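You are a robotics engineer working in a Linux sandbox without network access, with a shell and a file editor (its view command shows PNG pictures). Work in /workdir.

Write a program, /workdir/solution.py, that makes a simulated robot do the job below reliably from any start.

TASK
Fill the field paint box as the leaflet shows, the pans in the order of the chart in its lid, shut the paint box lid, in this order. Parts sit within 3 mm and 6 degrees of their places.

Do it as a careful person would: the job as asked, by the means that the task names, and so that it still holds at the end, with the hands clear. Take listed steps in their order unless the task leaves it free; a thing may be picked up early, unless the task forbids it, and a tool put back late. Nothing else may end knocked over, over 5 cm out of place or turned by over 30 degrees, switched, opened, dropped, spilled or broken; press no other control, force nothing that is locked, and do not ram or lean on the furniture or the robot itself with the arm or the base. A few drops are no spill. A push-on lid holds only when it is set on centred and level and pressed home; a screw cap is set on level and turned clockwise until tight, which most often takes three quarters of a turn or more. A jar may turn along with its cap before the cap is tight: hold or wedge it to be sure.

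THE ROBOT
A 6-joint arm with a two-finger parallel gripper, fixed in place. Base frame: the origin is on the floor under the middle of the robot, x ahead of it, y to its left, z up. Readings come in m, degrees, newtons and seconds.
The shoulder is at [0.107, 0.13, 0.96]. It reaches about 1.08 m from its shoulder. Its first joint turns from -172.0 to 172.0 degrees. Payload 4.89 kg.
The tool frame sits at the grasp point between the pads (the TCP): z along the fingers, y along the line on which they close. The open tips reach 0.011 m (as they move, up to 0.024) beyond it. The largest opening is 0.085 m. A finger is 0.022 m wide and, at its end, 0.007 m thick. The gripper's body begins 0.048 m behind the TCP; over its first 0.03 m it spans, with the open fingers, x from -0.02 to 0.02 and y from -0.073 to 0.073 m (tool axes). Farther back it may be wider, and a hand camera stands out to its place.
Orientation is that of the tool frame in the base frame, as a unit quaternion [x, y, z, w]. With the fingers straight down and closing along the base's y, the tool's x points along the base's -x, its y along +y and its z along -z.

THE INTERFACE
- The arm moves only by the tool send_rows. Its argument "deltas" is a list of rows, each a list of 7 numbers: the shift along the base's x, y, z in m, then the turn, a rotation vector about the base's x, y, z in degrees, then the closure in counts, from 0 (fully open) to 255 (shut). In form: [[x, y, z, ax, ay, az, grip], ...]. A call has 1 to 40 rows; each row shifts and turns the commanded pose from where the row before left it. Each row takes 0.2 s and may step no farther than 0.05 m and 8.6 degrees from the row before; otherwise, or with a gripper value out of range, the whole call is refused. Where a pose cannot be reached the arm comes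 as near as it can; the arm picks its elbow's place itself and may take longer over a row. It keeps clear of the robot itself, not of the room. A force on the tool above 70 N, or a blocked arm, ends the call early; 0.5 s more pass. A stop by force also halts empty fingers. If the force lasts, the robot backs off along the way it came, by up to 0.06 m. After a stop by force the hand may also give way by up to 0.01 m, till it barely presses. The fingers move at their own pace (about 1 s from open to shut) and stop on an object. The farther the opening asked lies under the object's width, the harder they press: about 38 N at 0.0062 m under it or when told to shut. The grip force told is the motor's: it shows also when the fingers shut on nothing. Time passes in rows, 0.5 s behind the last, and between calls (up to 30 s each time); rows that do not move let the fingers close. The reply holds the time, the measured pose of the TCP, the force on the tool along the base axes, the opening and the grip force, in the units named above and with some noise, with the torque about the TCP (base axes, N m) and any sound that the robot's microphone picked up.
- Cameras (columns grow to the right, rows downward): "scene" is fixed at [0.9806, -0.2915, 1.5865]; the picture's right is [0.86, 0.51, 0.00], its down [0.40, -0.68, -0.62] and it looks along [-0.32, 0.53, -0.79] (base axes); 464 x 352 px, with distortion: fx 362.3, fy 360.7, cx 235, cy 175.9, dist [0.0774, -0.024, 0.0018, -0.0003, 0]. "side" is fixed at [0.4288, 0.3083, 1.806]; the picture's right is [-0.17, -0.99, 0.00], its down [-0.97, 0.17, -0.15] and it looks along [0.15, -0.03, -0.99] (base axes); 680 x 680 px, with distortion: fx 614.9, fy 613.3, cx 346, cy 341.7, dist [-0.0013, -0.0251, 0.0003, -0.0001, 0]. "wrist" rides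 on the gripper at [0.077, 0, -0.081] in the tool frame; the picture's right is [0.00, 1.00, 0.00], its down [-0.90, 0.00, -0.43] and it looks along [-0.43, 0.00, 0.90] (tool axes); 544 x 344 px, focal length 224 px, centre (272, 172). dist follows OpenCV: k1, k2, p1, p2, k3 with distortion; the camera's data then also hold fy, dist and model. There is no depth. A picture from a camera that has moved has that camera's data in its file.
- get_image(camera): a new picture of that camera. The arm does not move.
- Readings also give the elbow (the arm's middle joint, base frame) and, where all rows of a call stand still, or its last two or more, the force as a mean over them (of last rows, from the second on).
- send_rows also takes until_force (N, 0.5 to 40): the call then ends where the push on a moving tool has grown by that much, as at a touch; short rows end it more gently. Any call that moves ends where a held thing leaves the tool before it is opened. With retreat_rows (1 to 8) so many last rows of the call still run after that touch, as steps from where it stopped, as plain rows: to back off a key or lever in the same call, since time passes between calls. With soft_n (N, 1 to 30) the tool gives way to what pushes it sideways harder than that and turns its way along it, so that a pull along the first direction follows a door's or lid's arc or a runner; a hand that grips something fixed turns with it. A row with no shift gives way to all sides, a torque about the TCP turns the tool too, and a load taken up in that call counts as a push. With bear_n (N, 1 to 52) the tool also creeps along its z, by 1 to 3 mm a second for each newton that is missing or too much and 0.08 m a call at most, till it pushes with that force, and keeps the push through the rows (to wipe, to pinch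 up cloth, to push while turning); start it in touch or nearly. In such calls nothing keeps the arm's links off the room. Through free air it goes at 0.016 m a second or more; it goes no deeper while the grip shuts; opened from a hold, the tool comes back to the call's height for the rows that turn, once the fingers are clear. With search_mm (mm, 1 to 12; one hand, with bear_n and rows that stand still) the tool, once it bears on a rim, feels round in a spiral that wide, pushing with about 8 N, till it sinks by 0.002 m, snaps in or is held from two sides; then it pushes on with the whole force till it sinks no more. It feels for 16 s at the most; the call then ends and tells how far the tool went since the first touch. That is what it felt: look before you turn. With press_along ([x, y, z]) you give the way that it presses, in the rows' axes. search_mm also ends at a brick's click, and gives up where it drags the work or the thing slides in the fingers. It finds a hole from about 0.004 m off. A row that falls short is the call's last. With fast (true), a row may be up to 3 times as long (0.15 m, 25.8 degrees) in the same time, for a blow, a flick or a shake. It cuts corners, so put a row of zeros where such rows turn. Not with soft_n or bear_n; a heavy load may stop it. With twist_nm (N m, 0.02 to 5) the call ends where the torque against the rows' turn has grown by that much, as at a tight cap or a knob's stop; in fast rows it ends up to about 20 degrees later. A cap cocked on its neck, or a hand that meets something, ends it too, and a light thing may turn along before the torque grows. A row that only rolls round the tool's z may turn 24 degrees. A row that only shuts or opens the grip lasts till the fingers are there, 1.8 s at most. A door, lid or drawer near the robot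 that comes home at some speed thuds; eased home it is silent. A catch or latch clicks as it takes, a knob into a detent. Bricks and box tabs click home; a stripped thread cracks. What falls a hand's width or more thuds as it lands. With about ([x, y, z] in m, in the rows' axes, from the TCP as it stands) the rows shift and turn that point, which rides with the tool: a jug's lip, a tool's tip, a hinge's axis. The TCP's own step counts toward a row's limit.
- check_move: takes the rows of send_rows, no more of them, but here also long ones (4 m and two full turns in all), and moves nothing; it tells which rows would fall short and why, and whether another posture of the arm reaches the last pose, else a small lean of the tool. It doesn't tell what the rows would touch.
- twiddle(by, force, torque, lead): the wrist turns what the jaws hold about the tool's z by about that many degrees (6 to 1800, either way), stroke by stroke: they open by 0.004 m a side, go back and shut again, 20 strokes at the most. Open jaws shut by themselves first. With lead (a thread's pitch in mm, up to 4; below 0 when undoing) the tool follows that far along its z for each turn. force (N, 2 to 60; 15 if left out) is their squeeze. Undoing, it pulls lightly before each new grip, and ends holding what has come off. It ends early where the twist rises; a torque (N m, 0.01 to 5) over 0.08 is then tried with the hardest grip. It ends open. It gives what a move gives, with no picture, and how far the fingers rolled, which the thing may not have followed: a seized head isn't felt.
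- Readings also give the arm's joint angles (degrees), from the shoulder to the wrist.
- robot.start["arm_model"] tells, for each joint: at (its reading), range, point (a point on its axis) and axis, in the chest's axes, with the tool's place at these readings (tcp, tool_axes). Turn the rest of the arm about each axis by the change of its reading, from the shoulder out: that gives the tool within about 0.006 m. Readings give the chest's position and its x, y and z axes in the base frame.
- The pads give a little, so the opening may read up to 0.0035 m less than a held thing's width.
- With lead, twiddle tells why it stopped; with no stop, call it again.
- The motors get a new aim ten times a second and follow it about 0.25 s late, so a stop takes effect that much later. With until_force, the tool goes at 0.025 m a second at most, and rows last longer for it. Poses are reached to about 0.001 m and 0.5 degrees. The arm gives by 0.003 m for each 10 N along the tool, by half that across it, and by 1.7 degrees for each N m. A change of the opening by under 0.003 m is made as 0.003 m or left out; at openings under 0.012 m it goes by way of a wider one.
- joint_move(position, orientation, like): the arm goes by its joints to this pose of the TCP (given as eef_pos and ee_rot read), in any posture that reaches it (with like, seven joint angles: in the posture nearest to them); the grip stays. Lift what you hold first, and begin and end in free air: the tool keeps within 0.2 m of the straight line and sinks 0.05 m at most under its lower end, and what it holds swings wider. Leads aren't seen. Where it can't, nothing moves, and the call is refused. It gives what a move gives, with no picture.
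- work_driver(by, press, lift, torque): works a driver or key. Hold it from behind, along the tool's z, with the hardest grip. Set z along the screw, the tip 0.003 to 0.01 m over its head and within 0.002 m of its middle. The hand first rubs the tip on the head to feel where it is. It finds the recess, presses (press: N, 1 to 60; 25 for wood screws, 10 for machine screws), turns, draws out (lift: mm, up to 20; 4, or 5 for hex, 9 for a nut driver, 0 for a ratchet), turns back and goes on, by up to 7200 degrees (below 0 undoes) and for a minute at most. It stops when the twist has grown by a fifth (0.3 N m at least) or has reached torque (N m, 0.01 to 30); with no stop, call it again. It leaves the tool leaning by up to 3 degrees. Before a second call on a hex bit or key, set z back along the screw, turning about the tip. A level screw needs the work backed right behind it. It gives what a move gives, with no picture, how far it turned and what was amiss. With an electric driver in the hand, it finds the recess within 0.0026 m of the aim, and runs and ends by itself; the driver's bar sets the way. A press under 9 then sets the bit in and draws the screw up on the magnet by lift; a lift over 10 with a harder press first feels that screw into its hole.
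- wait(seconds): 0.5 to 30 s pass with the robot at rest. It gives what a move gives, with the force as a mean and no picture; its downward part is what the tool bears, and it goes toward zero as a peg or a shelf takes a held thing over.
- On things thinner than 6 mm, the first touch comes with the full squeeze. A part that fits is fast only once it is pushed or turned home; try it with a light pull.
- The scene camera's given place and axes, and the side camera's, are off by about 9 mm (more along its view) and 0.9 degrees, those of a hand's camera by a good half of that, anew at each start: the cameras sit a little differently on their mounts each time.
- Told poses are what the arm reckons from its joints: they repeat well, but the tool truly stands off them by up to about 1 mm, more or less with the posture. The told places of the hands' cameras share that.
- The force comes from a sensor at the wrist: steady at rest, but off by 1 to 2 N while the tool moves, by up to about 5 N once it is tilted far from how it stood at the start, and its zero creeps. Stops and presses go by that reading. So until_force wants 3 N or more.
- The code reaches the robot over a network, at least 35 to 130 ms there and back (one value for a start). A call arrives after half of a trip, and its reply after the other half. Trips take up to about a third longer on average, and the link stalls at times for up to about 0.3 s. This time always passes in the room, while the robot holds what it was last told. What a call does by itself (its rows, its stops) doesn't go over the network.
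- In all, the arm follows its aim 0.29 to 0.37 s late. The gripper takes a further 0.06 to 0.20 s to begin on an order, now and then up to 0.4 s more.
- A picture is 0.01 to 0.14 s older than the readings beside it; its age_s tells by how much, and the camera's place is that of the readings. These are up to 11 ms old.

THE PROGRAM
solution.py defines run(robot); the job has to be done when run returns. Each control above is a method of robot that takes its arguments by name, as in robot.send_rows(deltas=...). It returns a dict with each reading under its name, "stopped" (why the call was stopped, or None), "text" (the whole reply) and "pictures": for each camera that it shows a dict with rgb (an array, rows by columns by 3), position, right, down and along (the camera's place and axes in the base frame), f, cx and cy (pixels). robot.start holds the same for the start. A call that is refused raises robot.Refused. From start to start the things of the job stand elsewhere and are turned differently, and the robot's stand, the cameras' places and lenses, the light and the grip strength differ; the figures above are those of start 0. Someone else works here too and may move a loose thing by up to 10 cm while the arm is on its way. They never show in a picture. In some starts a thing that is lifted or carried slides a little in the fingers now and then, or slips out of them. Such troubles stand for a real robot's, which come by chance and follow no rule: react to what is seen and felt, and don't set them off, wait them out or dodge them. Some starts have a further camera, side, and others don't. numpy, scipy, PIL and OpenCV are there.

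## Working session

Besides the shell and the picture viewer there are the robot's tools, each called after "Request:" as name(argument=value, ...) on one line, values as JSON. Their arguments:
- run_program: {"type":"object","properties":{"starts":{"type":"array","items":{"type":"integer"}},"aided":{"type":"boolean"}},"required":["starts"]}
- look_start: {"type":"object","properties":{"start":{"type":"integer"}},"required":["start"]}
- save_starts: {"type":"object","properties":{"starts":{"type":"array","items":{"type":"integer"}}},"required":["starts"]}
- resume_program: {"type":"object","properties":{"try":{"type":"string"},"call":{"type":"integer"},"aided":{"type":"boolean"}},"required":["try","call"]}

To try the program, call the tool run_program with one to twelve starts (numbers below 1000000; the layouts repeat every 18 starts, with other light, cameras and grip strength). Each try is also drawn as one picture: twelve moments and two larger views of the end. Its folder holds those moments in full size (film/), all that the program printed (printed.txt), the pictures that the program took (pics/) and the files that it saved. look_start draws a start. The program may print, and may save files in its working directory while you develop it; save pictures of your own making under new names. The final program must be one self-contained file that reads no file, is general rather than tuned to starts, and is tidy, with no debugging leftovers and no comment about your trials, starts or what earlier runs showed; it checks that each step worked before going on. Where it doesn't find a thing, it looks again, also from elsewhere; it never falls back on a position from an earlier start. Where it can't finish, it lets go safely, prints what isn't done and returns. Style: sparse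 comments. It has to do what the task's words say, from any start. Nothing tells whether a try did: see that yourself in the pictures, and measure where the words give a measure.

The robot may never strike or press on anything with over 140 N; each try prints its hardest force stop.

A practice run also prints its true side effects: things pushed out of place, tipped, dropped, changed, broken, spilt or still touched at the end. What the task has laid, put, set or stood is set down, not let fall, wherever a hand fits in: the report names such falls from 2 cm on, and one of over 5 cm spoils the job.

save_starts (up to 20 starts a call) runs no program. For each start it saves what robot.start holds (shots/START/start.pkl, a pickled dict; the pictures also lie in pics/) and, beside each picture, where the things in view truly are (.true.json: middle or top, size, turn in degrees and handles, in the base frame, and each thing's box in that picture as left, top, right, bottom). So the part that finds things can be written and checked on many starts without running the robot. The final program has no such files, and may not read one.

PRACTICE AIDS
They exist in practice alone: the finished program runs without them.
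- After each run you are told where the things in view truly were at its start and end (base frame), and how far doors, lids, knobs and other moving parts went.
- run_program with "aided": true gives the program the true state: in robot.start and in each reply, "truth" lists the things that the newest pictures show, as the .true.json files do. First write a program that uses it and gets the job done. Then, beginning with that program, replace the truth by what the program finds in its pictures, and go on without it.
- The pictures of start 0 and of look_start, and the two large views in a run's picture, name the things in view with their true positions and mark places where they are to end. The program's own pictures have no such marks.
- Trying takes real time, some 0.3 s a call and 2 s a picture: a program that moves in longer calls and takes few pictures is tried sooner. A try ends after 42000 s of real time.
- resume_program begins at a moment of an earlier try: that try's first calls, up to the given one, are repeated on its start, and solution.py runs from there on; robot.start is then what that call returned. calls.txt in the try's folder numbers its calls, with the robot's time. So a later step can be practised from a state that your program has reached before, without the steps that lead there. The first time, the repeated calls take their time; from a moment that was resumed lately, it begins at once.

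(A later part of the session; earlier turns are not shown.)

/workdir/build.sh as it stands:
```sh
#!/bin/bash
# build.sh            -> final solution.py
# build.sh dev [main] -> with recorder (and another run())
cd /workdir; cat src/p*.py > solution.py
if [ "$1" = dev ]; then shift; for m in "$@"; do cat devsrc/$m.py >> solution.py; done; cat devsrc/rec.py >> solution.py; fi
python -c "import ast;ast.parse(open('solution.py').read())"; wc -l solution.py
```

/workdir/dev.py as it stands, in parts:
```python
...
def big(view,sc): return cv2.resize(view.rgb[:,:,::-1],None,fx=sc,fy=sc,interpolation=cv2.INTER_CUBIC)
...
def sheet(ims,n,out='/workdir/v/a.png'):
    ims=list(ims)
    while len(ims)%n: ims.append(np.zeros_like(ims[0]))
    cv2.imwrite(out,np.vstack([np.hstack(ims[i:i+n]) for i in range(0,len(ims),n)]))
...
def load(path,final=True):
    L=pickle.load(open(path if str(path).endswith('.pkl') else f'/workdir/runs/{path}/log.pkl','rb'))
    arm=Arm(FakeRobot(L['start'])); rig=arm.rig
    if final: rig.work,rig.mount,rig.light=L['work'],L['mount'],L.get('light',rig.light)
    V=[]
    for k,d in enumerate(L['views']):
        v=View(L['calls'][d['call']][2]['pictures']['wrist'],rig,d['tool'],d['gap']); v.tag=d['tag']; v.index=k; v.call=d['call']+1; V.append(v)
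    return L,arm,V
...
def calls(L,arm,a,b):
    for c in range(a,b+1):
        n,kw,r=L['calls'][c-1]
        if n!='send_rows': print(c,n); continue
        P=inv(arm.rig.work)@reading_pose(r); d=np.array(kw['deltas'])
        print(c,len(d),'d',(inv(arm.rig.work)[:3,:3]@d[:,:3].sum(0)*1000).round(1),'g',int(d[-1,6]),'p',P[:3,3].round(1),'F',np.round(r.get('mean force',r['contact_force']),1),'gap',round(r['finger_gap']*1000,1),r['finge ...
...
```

```bash
cd /workdir && cat devsrc/rec.py dev.py ed.py t_hard.py
```

```text
# ---- dev recorder
import pickle as _pickle, time as _time, traceback as _tb
np.set_printoptions(precision=2, suppress=True, linewidth=170)
_LOG = {"calls": [], "views": [], "tag": "", "lines": []}
_look = Arm.look


def _fmt(a):
    if isinstance(a, (float, np.floating)):
        return f"{a:.2f}"
    if isinstance(a, np.ndarray):
        return "[" + " ".join(f"{x:.1f}" for x in a.ravel()) + "]"
    if isinstance(a, (tuple, list)):
        return "(" + " ".join(map(_fmt, a)) + ")"
    return str(a)


def log(*a):
    _LOG["lines"].append(f"c{len(_LOG['calls'])} v{len(_LOG['views']) - 1} " + " ".join(map(_fmt, a)))


def _look_and_keep(self):
    v = _look(self)
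    v.index = len(_LOG["views"])
    b = _LOG.get("bench")
    _LOG["views"].append(dict(call=len(_LOG["calls"]) - 1, tool=v.tool, gap=v.gap, tag=_LOG["tag"],
                              work=self.rig.work, mount=self.rig.mount, light=self.rig.light,
                              state=b and dict(box=b.box, lid_angle=b.lid_angle, chart=b.chart,
                                               mat=(b.mat.T, b.mat.half), leaflet=(b.leaflet.T, b.leaflet.half),
                                               fixtures=[(f.T, f.half) for f in b.fixtures],
                                               things=[(type(t).__name__, dict(t.__dict__)) for t in b.things])))
    _LOG["rig"] = self.rig
    return v


Arm.look = _look_and_keep
_bench_init = Bench.__init__


def _keep_bench(self, arm):
    _bench_init(self, arm)
    _LOG["bench"] = self


Bench.__init__ = _keep_bench


class _Recorder:
    def __init__(self, robot):
        self._robot, self.start, self.Refused = robot, robot.start, robot.Refused
        _LOG["start"] = robot.start

    def __getattr__(self, name):
        def call(**kw):
            reply = getattr(self._robot, name)(**kw)
            keep = dict(reply)
            if name != "get_image":
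                keep["pictures"] = {}
            _LOG["calls"].append((name, kw, keep))
            return reply
        return call


_run = run


def run(robot):
    t = _time.process_time()
    try:
        _run(_Recorder(robot))
    except Exception:
        print(_tb.format_exc()[-900:])
    finally:
        rig = _LOG.pop("rig", None)
        _LOG.pop("bench", None)
        if rig:
            _LOG["work"], _LOG["mount"], _LOG["light"] = rig.work, rig.mount, rig.light
        _pickle.dump(_LOG, open("log.pkl", "wb"))
        open("log.txt", "w").write("\n".join(_LOG["lines"]) + "\n")
        print("cpu", round(_time.process_time() - t), "calls", len(_LOG["calls"]), "views", len(_LOG["views"]))
import glob,os,pickle,json,re,sys,time
for f in sorted(glob.glob('/workdir/src/p*.py')): exec(compile(open(f).read(),f,'exec'))
def log(*a): print(*a) if VERBOSE else None
VERBOSE=False
np.set_printoptions(precision=2,suppress=True,linewidth=160)
def start(i): return pickle.load(open(f'/workdir/shots/{i}/start.pkl','rb'))
def truth(i):
    out=[]
    for f in sorted(glob.glob(f'/workdir/shots/{i%18}/pics/*.true.json')):
        for t in json.load(open(f))['things']:
            if not any(t['name']==o['name'] and t['centre']==o['centre'] for o in out): out.append(t)
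    return out
def true_work(i):
    h=[t for t in truth(i) if t['name']=='pan holder'][0]
    return flat(1000*h['centre'][0],1000*h['centre'][1],751,h['yaw'])@shift(235.4,-119.9,0)
def big(view,sc): return cv2.resize(view.rgb[:,:,::-1],None,fx=sc,fy=sc,interpolation=cv2.INTER_CUBIC)
def draw(view,shape,T,img,sc,col=(0,255,0),blocks=(),fingers=True):
    Tc=inv(view.pose)@T; s=Sighting(view,shape,Tc,2,blocks,fingers)
    for u,ok in zip(view.pixels(apply(Tc,s.points)),s.agrees(Tc)):
        cv2.circle(img,tuple(np.int32((u+0.5)*sc)),1,col if ok>0.3 else (0,0,255),-1)
def sheet(ims,n,out='/workdir/v/a.png'):
    ims=list(ims)
    while len(ims)%n: ims.append(np.zeros_like(ims[0]))
    cv2.imwrite(out,np.vstack([np.hstack(ims[i:i+n]) for i in range(0,len(ims),n)]))
def crop(view,centre,half=40,sc=3,img=None):
    u=view.project(centre); img=big(view,sc) if img is None else img
    return cv2.getRectSubPix(img,(2*half*sc,2*half*sc),tuple(map(float,(u+0.5)*sc)))
class FakeRobot:
    def __init__(s,st): s.start=st
def start_view(i):
    s=start(i); arm=Arm(FakeRobot(s))
    return arm,View(s['pictures']['wrist'],arm.rig,arm.at,arm.gap)
def last(i,k=-1): return sorted(glob.glob(f'/workdir/runs/*_start{i}/log.pkl'))[k]
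def load(path,final=True):
    L=pickle.load(open(path if str(path).endswith('.pkl') else f'/workdir/runs/{path}/log.pkl','rb'))
    arm=Arm(FakeRobot(L['start'])); rig=arm.rig
    if final: rig.work,rig.mount,rig.light=L['work'],L['mount'],L.get('light',rig.light)
    V=[]
    for k,d in enumerate(L['views']):
        v=View(L['calls'][d['call']][2]['pictures']['wrist'],rig,d['tool'],d['gap']); v.tag=d['tag']; v.index=k; v.call=d['call']+1; V.append(v)
    return L,arm,V
COL={0:'007_start0',**{i:f'008_start{i}' for i in (1,2,5,8,10,11,13)}}
def tpos(arm,t): return apply(inv(arm.rig.work),1000*np.array(t['centre']))
def tyaw(arm,t): return wrap(t['yaw']-rotvec(arm.rig.work)[2])
def recal(r):
    L,arm,V=load(r); b=Bench(arm)
    b.lid_angle=calibrate(arm.rig,[v for v in V if v.tag=='cal'])
    for v in V: v.update()
    return L,arm,V,b
def cached(r):
    f=f'/tmp/cal_{r}.pkl'
    if not os.path.exists(f):
        L,arm,V,b=recal(r); pickle.dump((arm.rig.work,arm.rig.mount,arm.rig.light,b.lid_angle),open(f,'wb'))
    L,arm,V=load(r); b=Bench(arm)
    arm.rig.work,arm.rig.mount,arm.rig.light,b.lid_angle=pickle.load(open(f,'rb'))
    for v in V: v.update()
    return L,arm,V,b
NAMES={'pan holder':Holder,'water cup':Cup,'small sponge':Sponge,'travel brush':Brush,'gouache tube':Tube,'paint pan':Pan}
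def describe(arm,L,t):
    c=[u for u in L['things'] if NAMES[u['name']] is type(t)]
    s=f"{t.name[-6:]} {t.at.round(1)} fit {t.fit:.2f} n{t.seen} {'L' if t.level else '-'} tilt {between(t.T[:3,2],Z):.0f}"
    if c:
        u=min(c,key=lambda u:norm(tpos(arm,u)-t.at)); e=t.at+(9*Z if type(t) is Holder else 0)-tpos(arm,u)
        return s+f" | err {e.round(1)} {wrap(bearing(t.T[:3,0])-tyaw(arm,u),360 if type(t) in(Tube,Brush) else 180):.1f} true tilt {u['tilt']}",norm(e),u
    return s,0,None

def bench_at(L,arm,k):
    """bench state as it was when view k was taken"""
    s=L['views'][k]['state']; b=Bench(arm); b.box,b.lid_angle,b.chart=s['box'],s['lid_angle'],s['chart']
    b.mat,b.leaflet=Block(*s['mat']),Block(*s['leaflet']); b.fixtures=[Block(*f) for f in s['fixtures']]
    for n,d in s['things']:
        t=globals()[n](d['T']); t.__dict__.update(d); b.things.append(t)
    arm.at=arm.aim=L['views'][k]['tool']; arm.gap=arm.opening=L['views'][k]['gap']
    return b
def calls(L,arm,a,b):
    for c in range(a,b+1):
        n,kw,r=L['calls'][c-1]
        if n!='send_rows': print(c,n); continue
        P=inv(arm.rig.work)@reading_pose(r); d=np.array(kw['deltas'])
        print(c,len(d),'d',(inv(arm.rig.work)[:3,:3]@d[:,:3].sum(0)*1000).round(1),'g',int(d[-1,6]),'p',P[:3,3].round(1),'F',np.round(r.get('mean force',r['contact_force']),1),'gap',round(r['finger_gap']*1000,1),r['finger_force'],r['stopped'] or '',r['text'][r['text'].find('sound'):][:40] if 'sound' in r['text'] else '')
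def overlay(v,t,half=45,sc=3,blocks=()):
    img=big(v,sc); draw(v,t.shape(apply(inv(t.T),v.eye)),t.T,img,sc,blocks=moved(blocks,inv(t.T)),fingers=not t.held); return crop(v,t.at,half,sc,img)
def truth_bench(i):
    """bench from the saved truth; tilted things are taken as level"""
    arm=Arm(FakeRobot(start(i))); arm.rig.work=true_work(i); b=Bench(arm); b.mat=Block.span((-340,340),(-141,200),(-11,0)); b.leaflet=leaflet_block(shift(y=280),(-250,250))
    for u in truth(i):
        k=NAMES[u['name']]; p=tpos(arm,u); t=k(flat(*p-(9*Z if k is Holder else 0),tyaw(arm,u))); t.u=u; t.fit=1; b.things.append(t)
        if k is Pan: t.colour=len([x for x in b.things if type(x) is Pan])-1; t.colour%=12
    return arm,b
def sub(path,*pairs):
    path='/workdir/src/'+path; s=open(path).read()
    for a,b in zip(pairs[::2],pairs[1::2]):
        assert a in s,(path,a)
        s=s.replace(a,b)
    open(path,'w').write(s)
def cut(path,a,b,new):
    path='/workdir/src/'+path; s=open(path).read(); i=s.index(a); j=s.index(b,i) if b else len(s)
    open(path,'w').write(s[:i]+new+s[j:])
from dev import *
for i in map(int,sys.argv[1:]):
    arm,b=truth_bench(i); h=Hand(b); arm.at=arm.aim=arm.rig.work@tool_pose((-200,-40,120),90)
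    hold=b.get(Holder); hold.T=b.seat(hold); hold.stowed=True
    for t in b.things:
        if t is hold or t.at[1]<130 or type(t) is Brush: continue
        t0=time.time(); tr=h.to_seat(t) or h.to_stage(t)
        if tr is None: print(i,t.name,t.at.round(),'NONE',round(time.time()-t0,1))
        elif time.time()-t0>3 or tr.grip.width not in (20,30,14,34,44): print(i,t.name,t.at.round(),'lean',round(lean(tr.pick.T)),'w',round(tr.grip.width,1),round(tr.pick.opening-tr.grip.width),tr.stage is not None and round(between(tr.stage[:3,2],Z)),round(time.time()-t0,1))
```

```bash
cd /workdir && ./build.sh dev
```

```text
2083 solution.py
```

Request:
run_program(starts=[0,2,4,7])

```text
start 0: the program ran to its end; ended at 1087 s after 566 calls; force stops 0; side effects: none; picture: runs/014_start0/film.png
truly, at the start (base frame, m): pan holder middle [0.578, 0.479, 0.768], turned -45.0 degrees; paint pan middle [0.435, 0.383, 0.757], turned 130.0 degrees; paint pan middle [0.726, -0.029, 0.757], turned -24.0 degrees; paint pan middle [0.486, 0.233, 0.757], turned -62.0 degrees; paint pan middle [0.574, 0.16, 0.757], turned -75.0 degrees; paint pan middle [0.799, -0.086, 0.757], turned 61.0 degrees; paint pan middle [0.356, 0.385, 0.757], turned -9.0 degrees; paint pan middle [0.989, 0.202, 0.746], turned -135.0 degrees; paint pan middle [0.427, 0.297, 0.757], turned 72.0 degrees; paint pan middle [0.945, 0.269, 0.746], turned -46.0 degrees; paint pan middle [0.712, 0.416, 0.757], turned -56.0 degrees; paint pan middle [0.485, 0.619, 0.746], turned 37.0 degrees; paint pan middle [0.803, -0.018, 0.757], turned -157.0 degrees; travel brush middle [0.931, 0.168, 0.762], turned -45.0 degrees; gouache tube middle [0.863, 0.123, 0.757], turned -96.0 degrees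; small sponge middle [1.002, 0.061, 0.755], turned 62.0 degrees
truly, at the end (base frame, m): pan holder middle [0.652, 0.254, 0.764], turned -45.0 degrees; paint pan middle [0.626, 0.321, 0.764], turned 134.0 degrees; paint pan middle [0.645, 0.302, 0.764], turned 135.0 degrees; paint pan middle [0.663, 0.285, 0.764], turned -45.0 degrees; paint pan middle [0.682, 0.266, 0.764], turned -45.0 degrees; paint pan middle [0.701, 0.247, 0.764], turned 135.0 degrees; paint pan middle [0.718, 0.229, 0.764], turned -45.0 degrees; paint pan middle [0.584, 0.279, 0.764], turned -45.0 degrees; paint pan middle [0.603, 0.26, 0.764], turned 135.0 degrees; paint pan middle [0.621, 0.242, 0.764], turned -45.0 degrees; paint pan middle [0.64, 0.223, 0.764], turned -46.0 degrees; paint pan middle [0.658, 0.205, 0.764], turned -45.0 degrees; paint pan middle [0.676, 0.187, 0.764], turned 135.0 degrees; travel brush middle [0.586, 0.216, 0.761], turned -45.0 degrees; gouache tube middle [0.659, 0.14, 0.761], turned -46.0 degrees; small sponge middle [0.705, 0.157, 0.763], turned -45.0 degrees
cpu 117 calls 566 views 143

start 2: the program ran to its end; ended at 1111 s after 556 calls; force stops 0; side effects: none; picture: runs/014_start2/film.png
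truly, at the start (base frame, m): pan holder middle [0.436, 0.62, 0.768], turned -45.0 degrees; paint pan middle [0.226, 0.626, 0.746], turned -150.0 degrees; paint pan middle [0.569, 0.102, 0.752], turned 112.0 degrees; paint pan middle [0.506, 0.534, 0.757], turned 164.0 degrees; paint pan middle [0.573, 0.223, 0.757], turned -87.0 degrees; paint pan middle [0.771, 0.075, 0.746], turned 55.0 degrees; paint pan middle [0.164, 0.585, 0.746], turned 176.0 degrees; paint pan middle [0.742, 0.221, 0.757], turned 157.0 degrees; paint pan middle [0.325, 0.477, 0.757], turned -90.0 degrees; paint pan middle [0.741, 0.482, 0.746], turned -138.0 degrees; paint pan middle [0.363, 0.546, 0.757], turned 74.0 degrees; paint pan middle [0.763, 0.175, 0.757], turned 105.0 degrees; travel brush middle [0.79, 0.309, 0.762], turned -45.0 degrees; gouache tube middle [0.681, 0.262, 0.757], turned -156.0 degrees; small sponge middle [0.812, 0.141, 0.748], turned -15.0 degrees; water cup middle [0.235, 0.517, 0.76], turned -109.0 degrees
truly, at the end (base frame, m): pan holder middle [0.51, 0.395, 0.764], turned -45.0 degrees; paint pan middle [0.485, 0.462, 0.764], turned -45.0 degrees; paint pan middle [0.503, 0.444, 0.764], turned 135.0 degrees; paint pan middle [0.522, 0.425, 0.764], turned -45.0 degrees; paint pan middle [0.541, 0.407, 0.764], turned -45.0 degrees; paint pan middle [0.559, 0.388, 0.764], turned 135.0 degrees; paint pan middle [0.577, 0.369, 0.764], turned 135.0 degrees; paint pan middle [0.443, 0.42, 0.764], turned 135.0 degrees; paint pan middle [0.461, 0.402, 0.764], turned -45.0 degrees; paint pan middle [0.48, 0.383, 0.764], turned -46.0 degrees; paint pan middle [0.516, 0.347, 0.764], turned -45.0 degrees; paint pan middle [0.535, 0.328, 0.764], turned 135.0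 degrees; travel brush middle [0.444, 0.357, 0.761], turned -44.0 degrees; gouache tube middle [0.519, 0.282, 0.761], turned -44.0 degrees; small sponge middle [0.565, 0.298, 0.763], turned -45.0 degrees; water cup middle [0.607, 0.341, 0.764], turned 145.0 degrees
cpu 135 calls 556 views 139

start 4: the program ran to its end; ended at 1039 s after 517 calls; force stops 0; side effects: none; picture: runs/014_start4/film.png
truly, at the start (base frame, m): pan holder middle [0.726, -0.401, 0.768], turned -135.0 degrees; paint pan middle [0.739, -0.248, 0.752], turned 5.0 degrees; paint pan middle [0.28, -0.638, 0.757], turned -159.0 degrees; paint pan middle [0.303, -0.489, 0.757], turned -146.0 degrees; paint pan middle [0.579, -0.639, 0.757], turned -171.0 degrees; paint pan middle [0.184, -0.579, 0.757], turned 158.0 degrees; paint pan middle [0.613, -0.21, 0.757], turned -135.0 degrees; paint pan middle [0.375, -0.706, 0.757], turned -113.0 degrees; paint pan middle [0.571, -0.253, 0.757], turned -135.0 degrees; paint pan middle [0.38, -0.62, 0.757], turned -75.0 degrees; paint pan middle [0.298, -0.55, 0.757], turned 99.0 degrees; paint pan middle [0.675, -0.313, 0.757], turned 34.0 degrees; paint pan middle [0.287, -0.86, 0.746], turned -45.0 degrees; travel brush middle [0.415, -0.755, 0.762], turned -135.0 degrees; gouache tube middle [0.315, -0.688, 0.757], turned 74.0 degrees; small sponge middle [0.215, -0.744, 0.748], turned 152.0 degrees
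truly, at the end (base frame, m): pan holder middle [0.5, -0.475, 0.764], turned -135.0 degrees; paint pan middle [0.568, -0.45, 0.764], turned 45.0 degrees; paint pan middle [0.549, -0.469, 0.764], turned -135.0 degrees; paint pan middle [0.531, -0.487, 0.764], turned -135.0 degrees; paint pan middle [0.493, -0.524, 0.764], turned -135.0 degrees; paint pan middle [0.475, -0.542, 0.764], turned -135.0 degrees; paint pan middle [0.525, -0.407, 0.764], turned -136.0 degrees; paint pan middle [0.507, -0.426, 0.764], turned -135.0 degrees; paint pan middle [0.488, -0.445, 0.764], turned 45.0 degrees; paint pan middle [0.469, -0.463, 0.764], turned -135.0 degrees; paint pan middle [0.451, -0.481, 0.764], turned 45.0 degrees; paint pan middle [0.433, -0.499, 0.764], turned -135.0 degrees; travel brush middle [0.462, -0.408, 0.761], turned -135.0 degrees; gouache tube middle [0.389, -0.482, 0.761], turned -133.0 degrees; small sponge middle [0.404, -0.528, 0.763], turned 45.0 degrees; water cup middle [0.446, -0.57, 0.764], turned 95.0 degrees
cpu 115 calls 517 views 130

start 7: the program ran to its end; ended at 1137 s after 524 calls; force stops 0; side effects: none; picture: runs/014_start7/film.png
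truly, at the start (base frame, m): pan holder middle [0.613, 0.514, 0.768], turned -45.0 degrees; paint pan middle [0.47, 0.499, 0.757], turned -86.0 degrees; paint pan middle [0.771, 0.01, 0.757], turned 138.0 degrees; paint pan middle [0.556, 0.349, 0.757], turned -81.0 degrees; paint pan middle [0.636, 0.168, 0.757], turned -175.0 degrees; paint pan middle [0.855, -0.066, 0.754], turned -103.0 degrees; paint pan middle [0.402, 0.4, 0.757], turned -127.0 degrees; paint pan middle [0.823, 0.085, 0.757], turned -124.0 degrees; paint pan middle [0.465, 0.358, 0.757], turned -45.0 degrees; paint pan middle [0.756, 0.119, 0.757], turned 15.0 degrees; paint pan middle [0.521, 0.281, 0.757], turned -31.0 degrees; paint pan middle [0.46, 0.6, 0.746], turned -161.0 degrees; paint pan middle [1.02, 0.1, 0.755], turned 83.0 degrees; travel brush middle [0.967, 0.203, 0.762], turned -45.0 degrees; gouache tube middle [0.908, 0.162, 0.757], turned -34.0 degrees; small sponge middle [0.853, 0.019, 0.759], turned 141.0 degrees
truly, at the end (base frame, m): pan holder middle [0.686, 0.289, 0.764], turned -45.0 degrees; paint pan middle [0.661, 0.356, 0.764], turned -45.0 degrees; paint pan middle [0.679, 0.338, 0.764], turned 135.0 degrees; paint pan middle [0.699, 0.319, 0.764], turned -45.0 degrees; paint pan middle [0.717, 0.301, 0.764], turned 135.0 degrees; paint pan middle [0.735, 0.282, 0.764], turned -45.0 degrees; paint pan middle [0.754, 0.264, 0.764], turned 136.0 degrees; paint pan middle [0.619, 0.313, 0.764], turned -45.0 degrees; paint pan middle [0.637, 0.295, 0.764], turned -46.0 degrees; paint pan middle [0.656, 0.276, 0.764], turned 135.0 degrees; paint pan middle [0.675, 0.258, 0.764], turned -45.0 degrees; paint pan middle [0.694, 0.239, 0.764], turned 135.0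 degrees; paint pan middle [0.712, 0.222, 0.764], turned 136.0 degrees; travel brush middle [0.62, 0.252, 0.761], turned -45.0 degrees; gouache tube middle [0.698, 0.178, 0.761], turned -44.0 degrees; small sponge middle [0.742, 0.191, 0.763], turned 135.0 degrees
cpu 162 calls 524 views 146
```

View /workdir/runs/014_start2/film.png

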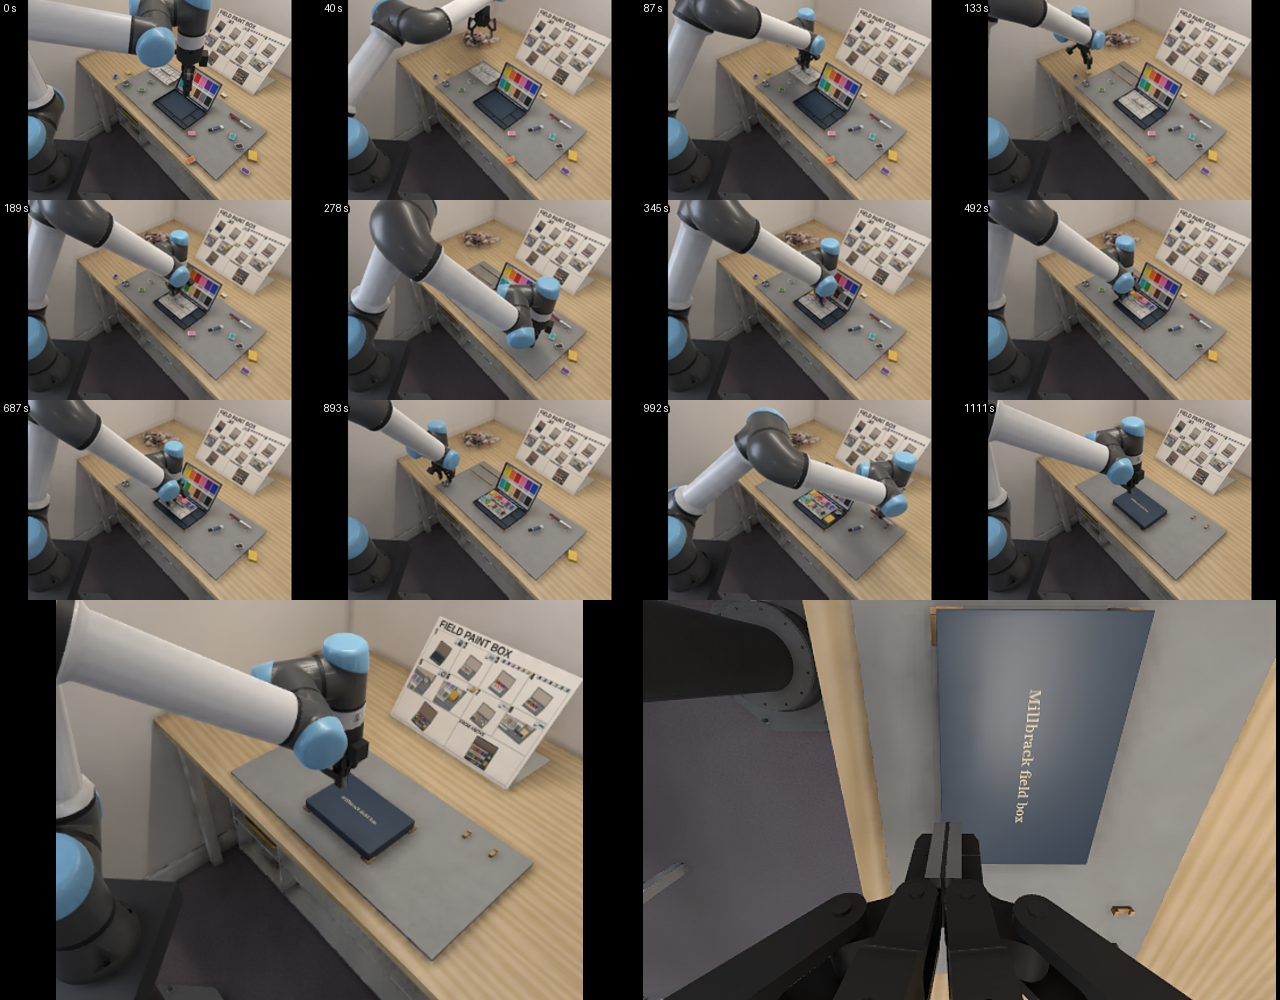

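```bash
cd /workdir && for s in 0 2 4 7; do echo "--- $s"; grep -E "TROUBLE|SLID|verify|press|stock" runs/014_start$s/log.txt | cut -c1-150 | awk '/verify/{printf "%s %s %s %s| ", $4,$5,$6,$7; next} {print}'; done; ls runs/014_start2 runs/014_start2/film
```

```text
--- 0
c34 v16 stock ((lder None) (onge None) (rush None) (tube None) ( cup None) ( pan 0) ( pan 7) ( pan 2) ( pan 4) ( pan 3) ( pan 5) ( pan 9) ( pan 6) ( p
0.99 [0.3 0.5 -0.2]| 0.95 [-0.8 -0.4 0.2]| 1.00 [-0.1 -0.5 0.6]| 1.00 [-1.4 0.2 0.1]| 1.00 [-0.6 0.5 0.6]| 1.00 [-0.6 0.4 0.2]| 0.99 [0.7 0.0 0.1]| 0.98 [-0.7 -0.1 0.0]| 1.00 [-0.8 -0.4 0.2]| 1.00 [0.1 0.1 0.2]| c358 v95 SLID
1.00 [-0.9 -0.0 0.4]| 0.93 [-0.1 0.5 0.3]| 0.94 [0.8 0.1 -0.0]| c451 v118 SLID
0.85 [0.4 -0.6 0.5]| 0.98 [0.4 -0.2 -0.0]| 0.56 [1.1 0.5 0.6]| c545 v141 SLID
0.89 [-0.1 -2.1 -0.3]| c561 v142 press 5.47 6.32 1.22 
c562 v142 press 3.97 5.32 3.88 
c563 v142 press 2.47 4.82 6.13 
c564 v142 press 0.97 3.02 6.33 
c565 v142 press -0.53 1.32 6.38 click
--- 2
c34 v16 stock ((lder None) (onge None) (rush None) (tube None) ( cup None) ( pan 7) ( pan 10) ( pan 3) ( pan 5) ( pan 9) ( pan 11) ( pan 6) ( pan 4) (
0.97 [0.0 0.0 -0.1]| 0.99 [-0.7 -0.1 0.1]| 0.99 [-1.1 -0.2 0.2]| 1.00 [-0.2 0.2 0.1]| 1.00 [-0.7 0.5 0.3]| 1.00 [-0.9 -0.1 0.3]| 0.98 [1.0 -0.3 -0.3]| 1.00 [-0.4 -0.1 0.2]| 1.00 [-1.2 -0.0 0.3]| 0.93 [-0.9 0.4 0.0]| 0.97 [1.5 -0.6 -0.2]| 0.98 [0.6 0.4 0.0]| 0.99 [1.0 -0.1 0.2]| 0.90 [0.4 -0.1 -0.2]| c480 v125 SLID
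1.00 [1.1 -0.2 0.0]| c503 v131 SLID
0.64 [1.3 -0.3 -0.0]| c531 v137 SLID
0.86 [-0.6 -1.4 0.0]| c551 v138 press 5.50 6.23 2.70 
c552 v138 press 4.00 5.93 3.86 
c553 v138 press 2.50 5.33 7.08 
c554 v138 press 1.00 5.13 8.33 
c555 v138 press -0.50 0.53 14.67 click
--- 4
c34 v16 stock ((lder None) (onge None) (rush None) (tube None) ( cup None) ( pan 7) ( pan 5) ( pan 3) ( pan 2) ( pan 8) ( pan 10) ( pan 11) ( pan 6) (
0.98 [-0.2 0.0 -0.1]| 0.98 [-0.9 -0.2 0.1]| 1.00 [-0.5 0.3 -0.1]| 1.00 [-0.6 0.6 0.3]| 1.00 [-0.8 0.1 0.2]| 1.00 [-0.4 0.2 0.4]| 0.99 [1.2 -0.0 -0.0]| 1.00 [-0.8 -0.0 -0.1]| 1.00 [-0.7 0.6 0.2]| 0.99 [-0.5 0.2 0.4]| 1.00 [-0.4 -0.1 0.4]| 1.00 [-0.6 0.1 0.1]| 1.00 [0.7 -0.2 0.1]| c388 v105 SLID
0.88 [-0.6 -1.4 -0.3]| 1.00 [-0.0 -0.4 -0.1]| c463 v122 SLID
0.66 [-0.5 -0.6 0.7]| c492 v128 SLID
0.83 [-1.7 -1.1 -0.1]| c513 v129 press 5.51 6.24 2.14 
c514 v129 press 4.01 5.34 3.90 
c515 v129 press 2.51 4.04 3.07 
c516 v129 press 1.01 2.74 2.50 click
--- 7
c34 v16 stock ((lder None) (onge None) (rush None) (tube None) ( cup None) ( pan 9) ( pan 6) ( pan 5) ( pan 2) ( pan 1) ( pan 8) ( pan 3) ( pan 0) ( p
0.99 [-0.2 -0.6 -0.1]| 1.00 [0.0 0.1 0.6]| 1.00 [-1.2 -0.3 0.3]| 1.00 [-0.5 0.2 0.2]| 1.00 [0.7 0.4 0.0]| 1.00 [0.8 -0.0 0.4]| c215 v66 TROUBLE a move was cut short (stopped in row 17: the held thing left the tool; the commanded pose is now the measured one)
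1.00 [0.8 -0.2 0.3]| 1.00 [-0.8 0.2 0.2]| 1.00 [-1.2 0.1 0.2]| 1.00 [-0.6 0.2 0.3]| 1.00 [-0.6 -0.0 0.3]| 0.98 [2.1 -0.2 -0.1]| 1.00 [0.7 0.3 0.2]| 0.89 [0.1 0.3 0.1]| c438 v126 SLID
1.00 [1.6 -0.1 0.0]| c464 v132 SLID
0.66 [-2.3 0.7 0.1]| c479 v137 TROUBLE it cannot be gripped
c484 v139 TROUBLE it cannot be gripped
c498 v144 SLID
1.00 [0.1 1.4 0.2]| c518 v145 press 5.45 6.15 1.36 
c519 v145 press 3.95 5.55 3.48 
c520 v145 press 2.45 5.05 5.68 
c521 v145 press 0.95 4.25 7.84 
c522 v145 press -0.55 2.35 6.89 
c523 v145 press -2.05 1.05 6.99 click
runs/014_start2:
calls.txt
film
film.png
log.pkl
log.txt
pics
printed.txt
solution.py

runs/014_start2/film:
00_0s.png
01_40s.png
02_87s.png
03_133s.png
04_189s.png
05_278s.png
06_345s.png
07_492s.png
08_687s.png
09_893s.png
10_992s.png
11_1111s.png
```

```bash
cd /workdir && sed -n '/^c2[01][0-9] /p;/^c2[23][0-9] /p' runs/014_start7/log.txt | grep -v "track" | cut -c1-170; echo; grep -A60 "== brush" runs/014_start7/log.txt | grep -v "track"| cut -c1-170 | head -42
```

```text
c203 v62 verify 1.00 [0.8 -0.0 0.4] (0.87 2.22)
c207 v64 == paint pan 5 (5 [-304.0 -109.6 6.0] 1.00 2 True 0.00)
c207 v64 plan 0.00 30 46 False
c209 v65 pregrasp 1.00 [0.0 -0.2 0.0] [0.0 0.0 0.2]
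c212 v65 gripped 30.00 5.00 [-0.6 -0.9 1.2] 30 30
c213 v66 held 0.92 [0.1 -0.0 -0.0] [0.0 -0.0 -0.2] 30.00 5.00
c213 v66 held 1.00 [1.2 0.1 -1.8] [0.1 -1.2 -0.3] 30.00 5.00
c214 v66 drop 0.60 0.30
c215 v66 TROUBLE a move was cut short (stopped in row 17: the held thing left the tool; the commanded pose is now the measured one)
c221 v68 == paint pan 5 None
c225 v70 == paint pan 5 (5 [-1.7 22.7 27.7] 0.95 2 False 5.01)
c225 v70 plan 5.01 30 46 False
c227 v71 pregrasp 0.93 [0.1 -0.0 0.3] [-1.4 0.0 0.2]
c230 v71 gripped 30.00 5.70 [-0.9 -1.0 1.0] 30 30
c231 v72 held 0.85 [0.7 0.0 -0.0] [-0.0 -0.1 -0.6] 30.00 5.70
c231 v72 held 0.94 [1.3 -0.0 -1.1] [0.5 -1.1 -0.4] 30.00 5.70
c232 v72 drop 0.60 0.30
c234 v73 held 0.98 [-0.0 0.0 0.2] [0.3 0.8 0.0] 30.00 6.00
c234 v73 drop 0.60 0.30
c237 v73 down True [-0.6 -0.2 2.9] [0.4 -0.3 0.9] 4.10

c453 v129 == brush None (None [235.0 150.1 10.7] 0.85 2 False 0.43)
c453 v129 plan 10.07 11.00 27.00 False
c455 v130 pregrasp 0.73 [-0.4 -0.3 0.0] [-0.0 0.0 -0.1]
c460 v130 gripped 11.60 7.30 [-0.9 -0.1 0.3] 11.00 11.00
c461 v131 held 0.80 [0.2 0.1 -0.0] [-0.0 -0.1 -0.4] 11.60 7.30
c461 v131 held 0.91 [-0.7 0.1 -1.9] [-0.0 2.6 -0.1] 11.60 7.30
c462 v131 drop 7.00 0.30
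c464 v132 held 0.76 [1.1 0.2 -3.3] [0.0 1.0 -0.2] 11.60 7.80
c464 v132 SLID
c464 v132 drop 10.00 0.30
c467 v132 down False [0.0 0.6 0.2] [0.2 0.1 0.1] 5.00
c471 v133 verify 0.66 [-2.3 0.7 0.1] (2.41 0.22)
c475 v135 == brush None (None [-45.0 -59.8 10.0] 0.65 2 False 0.06)
c479 v137 == paint tube None (None [222.4 79.8 5.7] 1.00 2 False 2.81)
c479 v137 TROUBLE it cannot be gripped
c484 v139 == paint tube None (None [222.5 79.7 5.6] 0.99 2 False 2.59)
c484 v139 TROUBLE it cannot be gripped
c489 v141 == paint tube None (None [222.3 79.9 5.8] 0.99 2 False 2.73)
c489 v141 plan 11.33 14.00 20.00 False
c491 v142 pregrasp 0.90 [0.1 0.1 -0.0] [0.2 -0.1 -0.1]
c494 v142 gripped 14.80 5.00 [-0.8 -0.2 0.6] 14.00 14.00
c495 v143 held 0.79 [-0.2 0.0 0.0] [-0.0 -0.0 -0.2] 14.80 5.00
c495 v143 held 0.79 [-0.1 0.0 -0.2] [0.1 -0.0 -0.2] 14.80 5.00
c496 v143 drop 12.00 0.30
c498 v144 held 0.75 [0.7 0.0 -0.0] [0.0 3.1 -0.0] 14.80 4.80
c498 v144 SLID
c498 v144 drop 12.00 0.30
c505 v144 down False [0.2 0.3 0.4] [-0.1 0.1 0.3] 3.00
c509 v145 verify 1.00 [0.1 1.4 0.2] (1.40 0.04)
c518 v145 press 5.45 6.15 1.36 
c519 v145 press 3.95 5.55 3.48 
c520 v145 press 2.45 5.05 5.68 
c521 v145 press 0.95 4.25 7.84 
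c522 v145 press -0.55 2.35 6.89 
c523 v145 press -2.05 1.05 6.99 click
```

```bash
cd /workdir && cat > /tmp/a.py <<'E'
import sys; sys.path.insert(0,'/workdir')
from dev import *
L,arm,V=load('014_start7')
calls(L,arm,212,222)
print(L['calls'][214][2]['text'][:900])
sheet([big(V[k],1) for k in (66,69,70,72,132,137)],2)
E
python /tmp/a.py
```

```text
212 3 d [0. 0. 0.] g 174 p [-304.4 -110.    31.3] F [-0.6 -0.9  1.2] gap 30.0 5.0  
213 get_image
214 6 d [ 0.1  0.  30. ] g 174 p [-304.3 -109.9   61.6] F [-0.5 -1.2  0.6] gap 30.0 4.8  
215 20 d [345.4 151.4  -8.5] g 174 p [40.6 42.  61.3] F [-1.1 -1.   0.9] gap 27.2 0.1 stopped in row 17: the held thing left the tool; the commanded pose is now the measured one 
216 3 d [0. 0. 0.] g 174 p [40.5 41.9 61.3] F [-1.1 -1.1  0.8] gap 27.2 0.1  
217 3 d [0.  0.  7.8] g 174 p [40.7 42.1 69.2] F [-0.9 -0.7  0.5] gap 27.2 0.1  
218 3 d [16.2 -2.   5.4] g 0 p [56.9 40.7 74.9] F [-0.9 -1.   0.6] gap 85.2 0.0  
219 get_image
220 19 d [-14.3  17.8  -0.1] g 0 p [43.5 57.5 74.4] F [-0.2 -1.   0.6] gap 85.2 0.1  
221 get_image
222 4 d [-42.7 -19.3   5.9] g 0 p [ 0.8 38.4 80.5] F [-0.8 -0.7  0.7] gap 85.2 0.1  
time: 446.0
eef_pos: [0.7522, 0.2649, 0.8123]
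ee_rot: [0.377, 0.926, 0.0, -0.004]
contact_force: [-1.1, -1.0, 0.9]
ft_torque: [0.13, -0.18, -0.01]
finger_gap: 0.0272
finger_force: 0.1
joint angles: [10.4, 44.6, 0.0, 77.5, 121.6, 89.8, 54.7]
elbow: [0.352, 0.0611, 1.2631]
joints allow a turn about the tool's z of: [120.0, -230.0]
chest position: [-0.0, -0.0, 0.96]
chest axes: [[1.0, 0.0, 0.0], [0.0, 1.0, 0.0], [0.0, 0.0, 1.0]]
stopped in row 17: the held thing left the tool; the commanded pose is now the measured one
```

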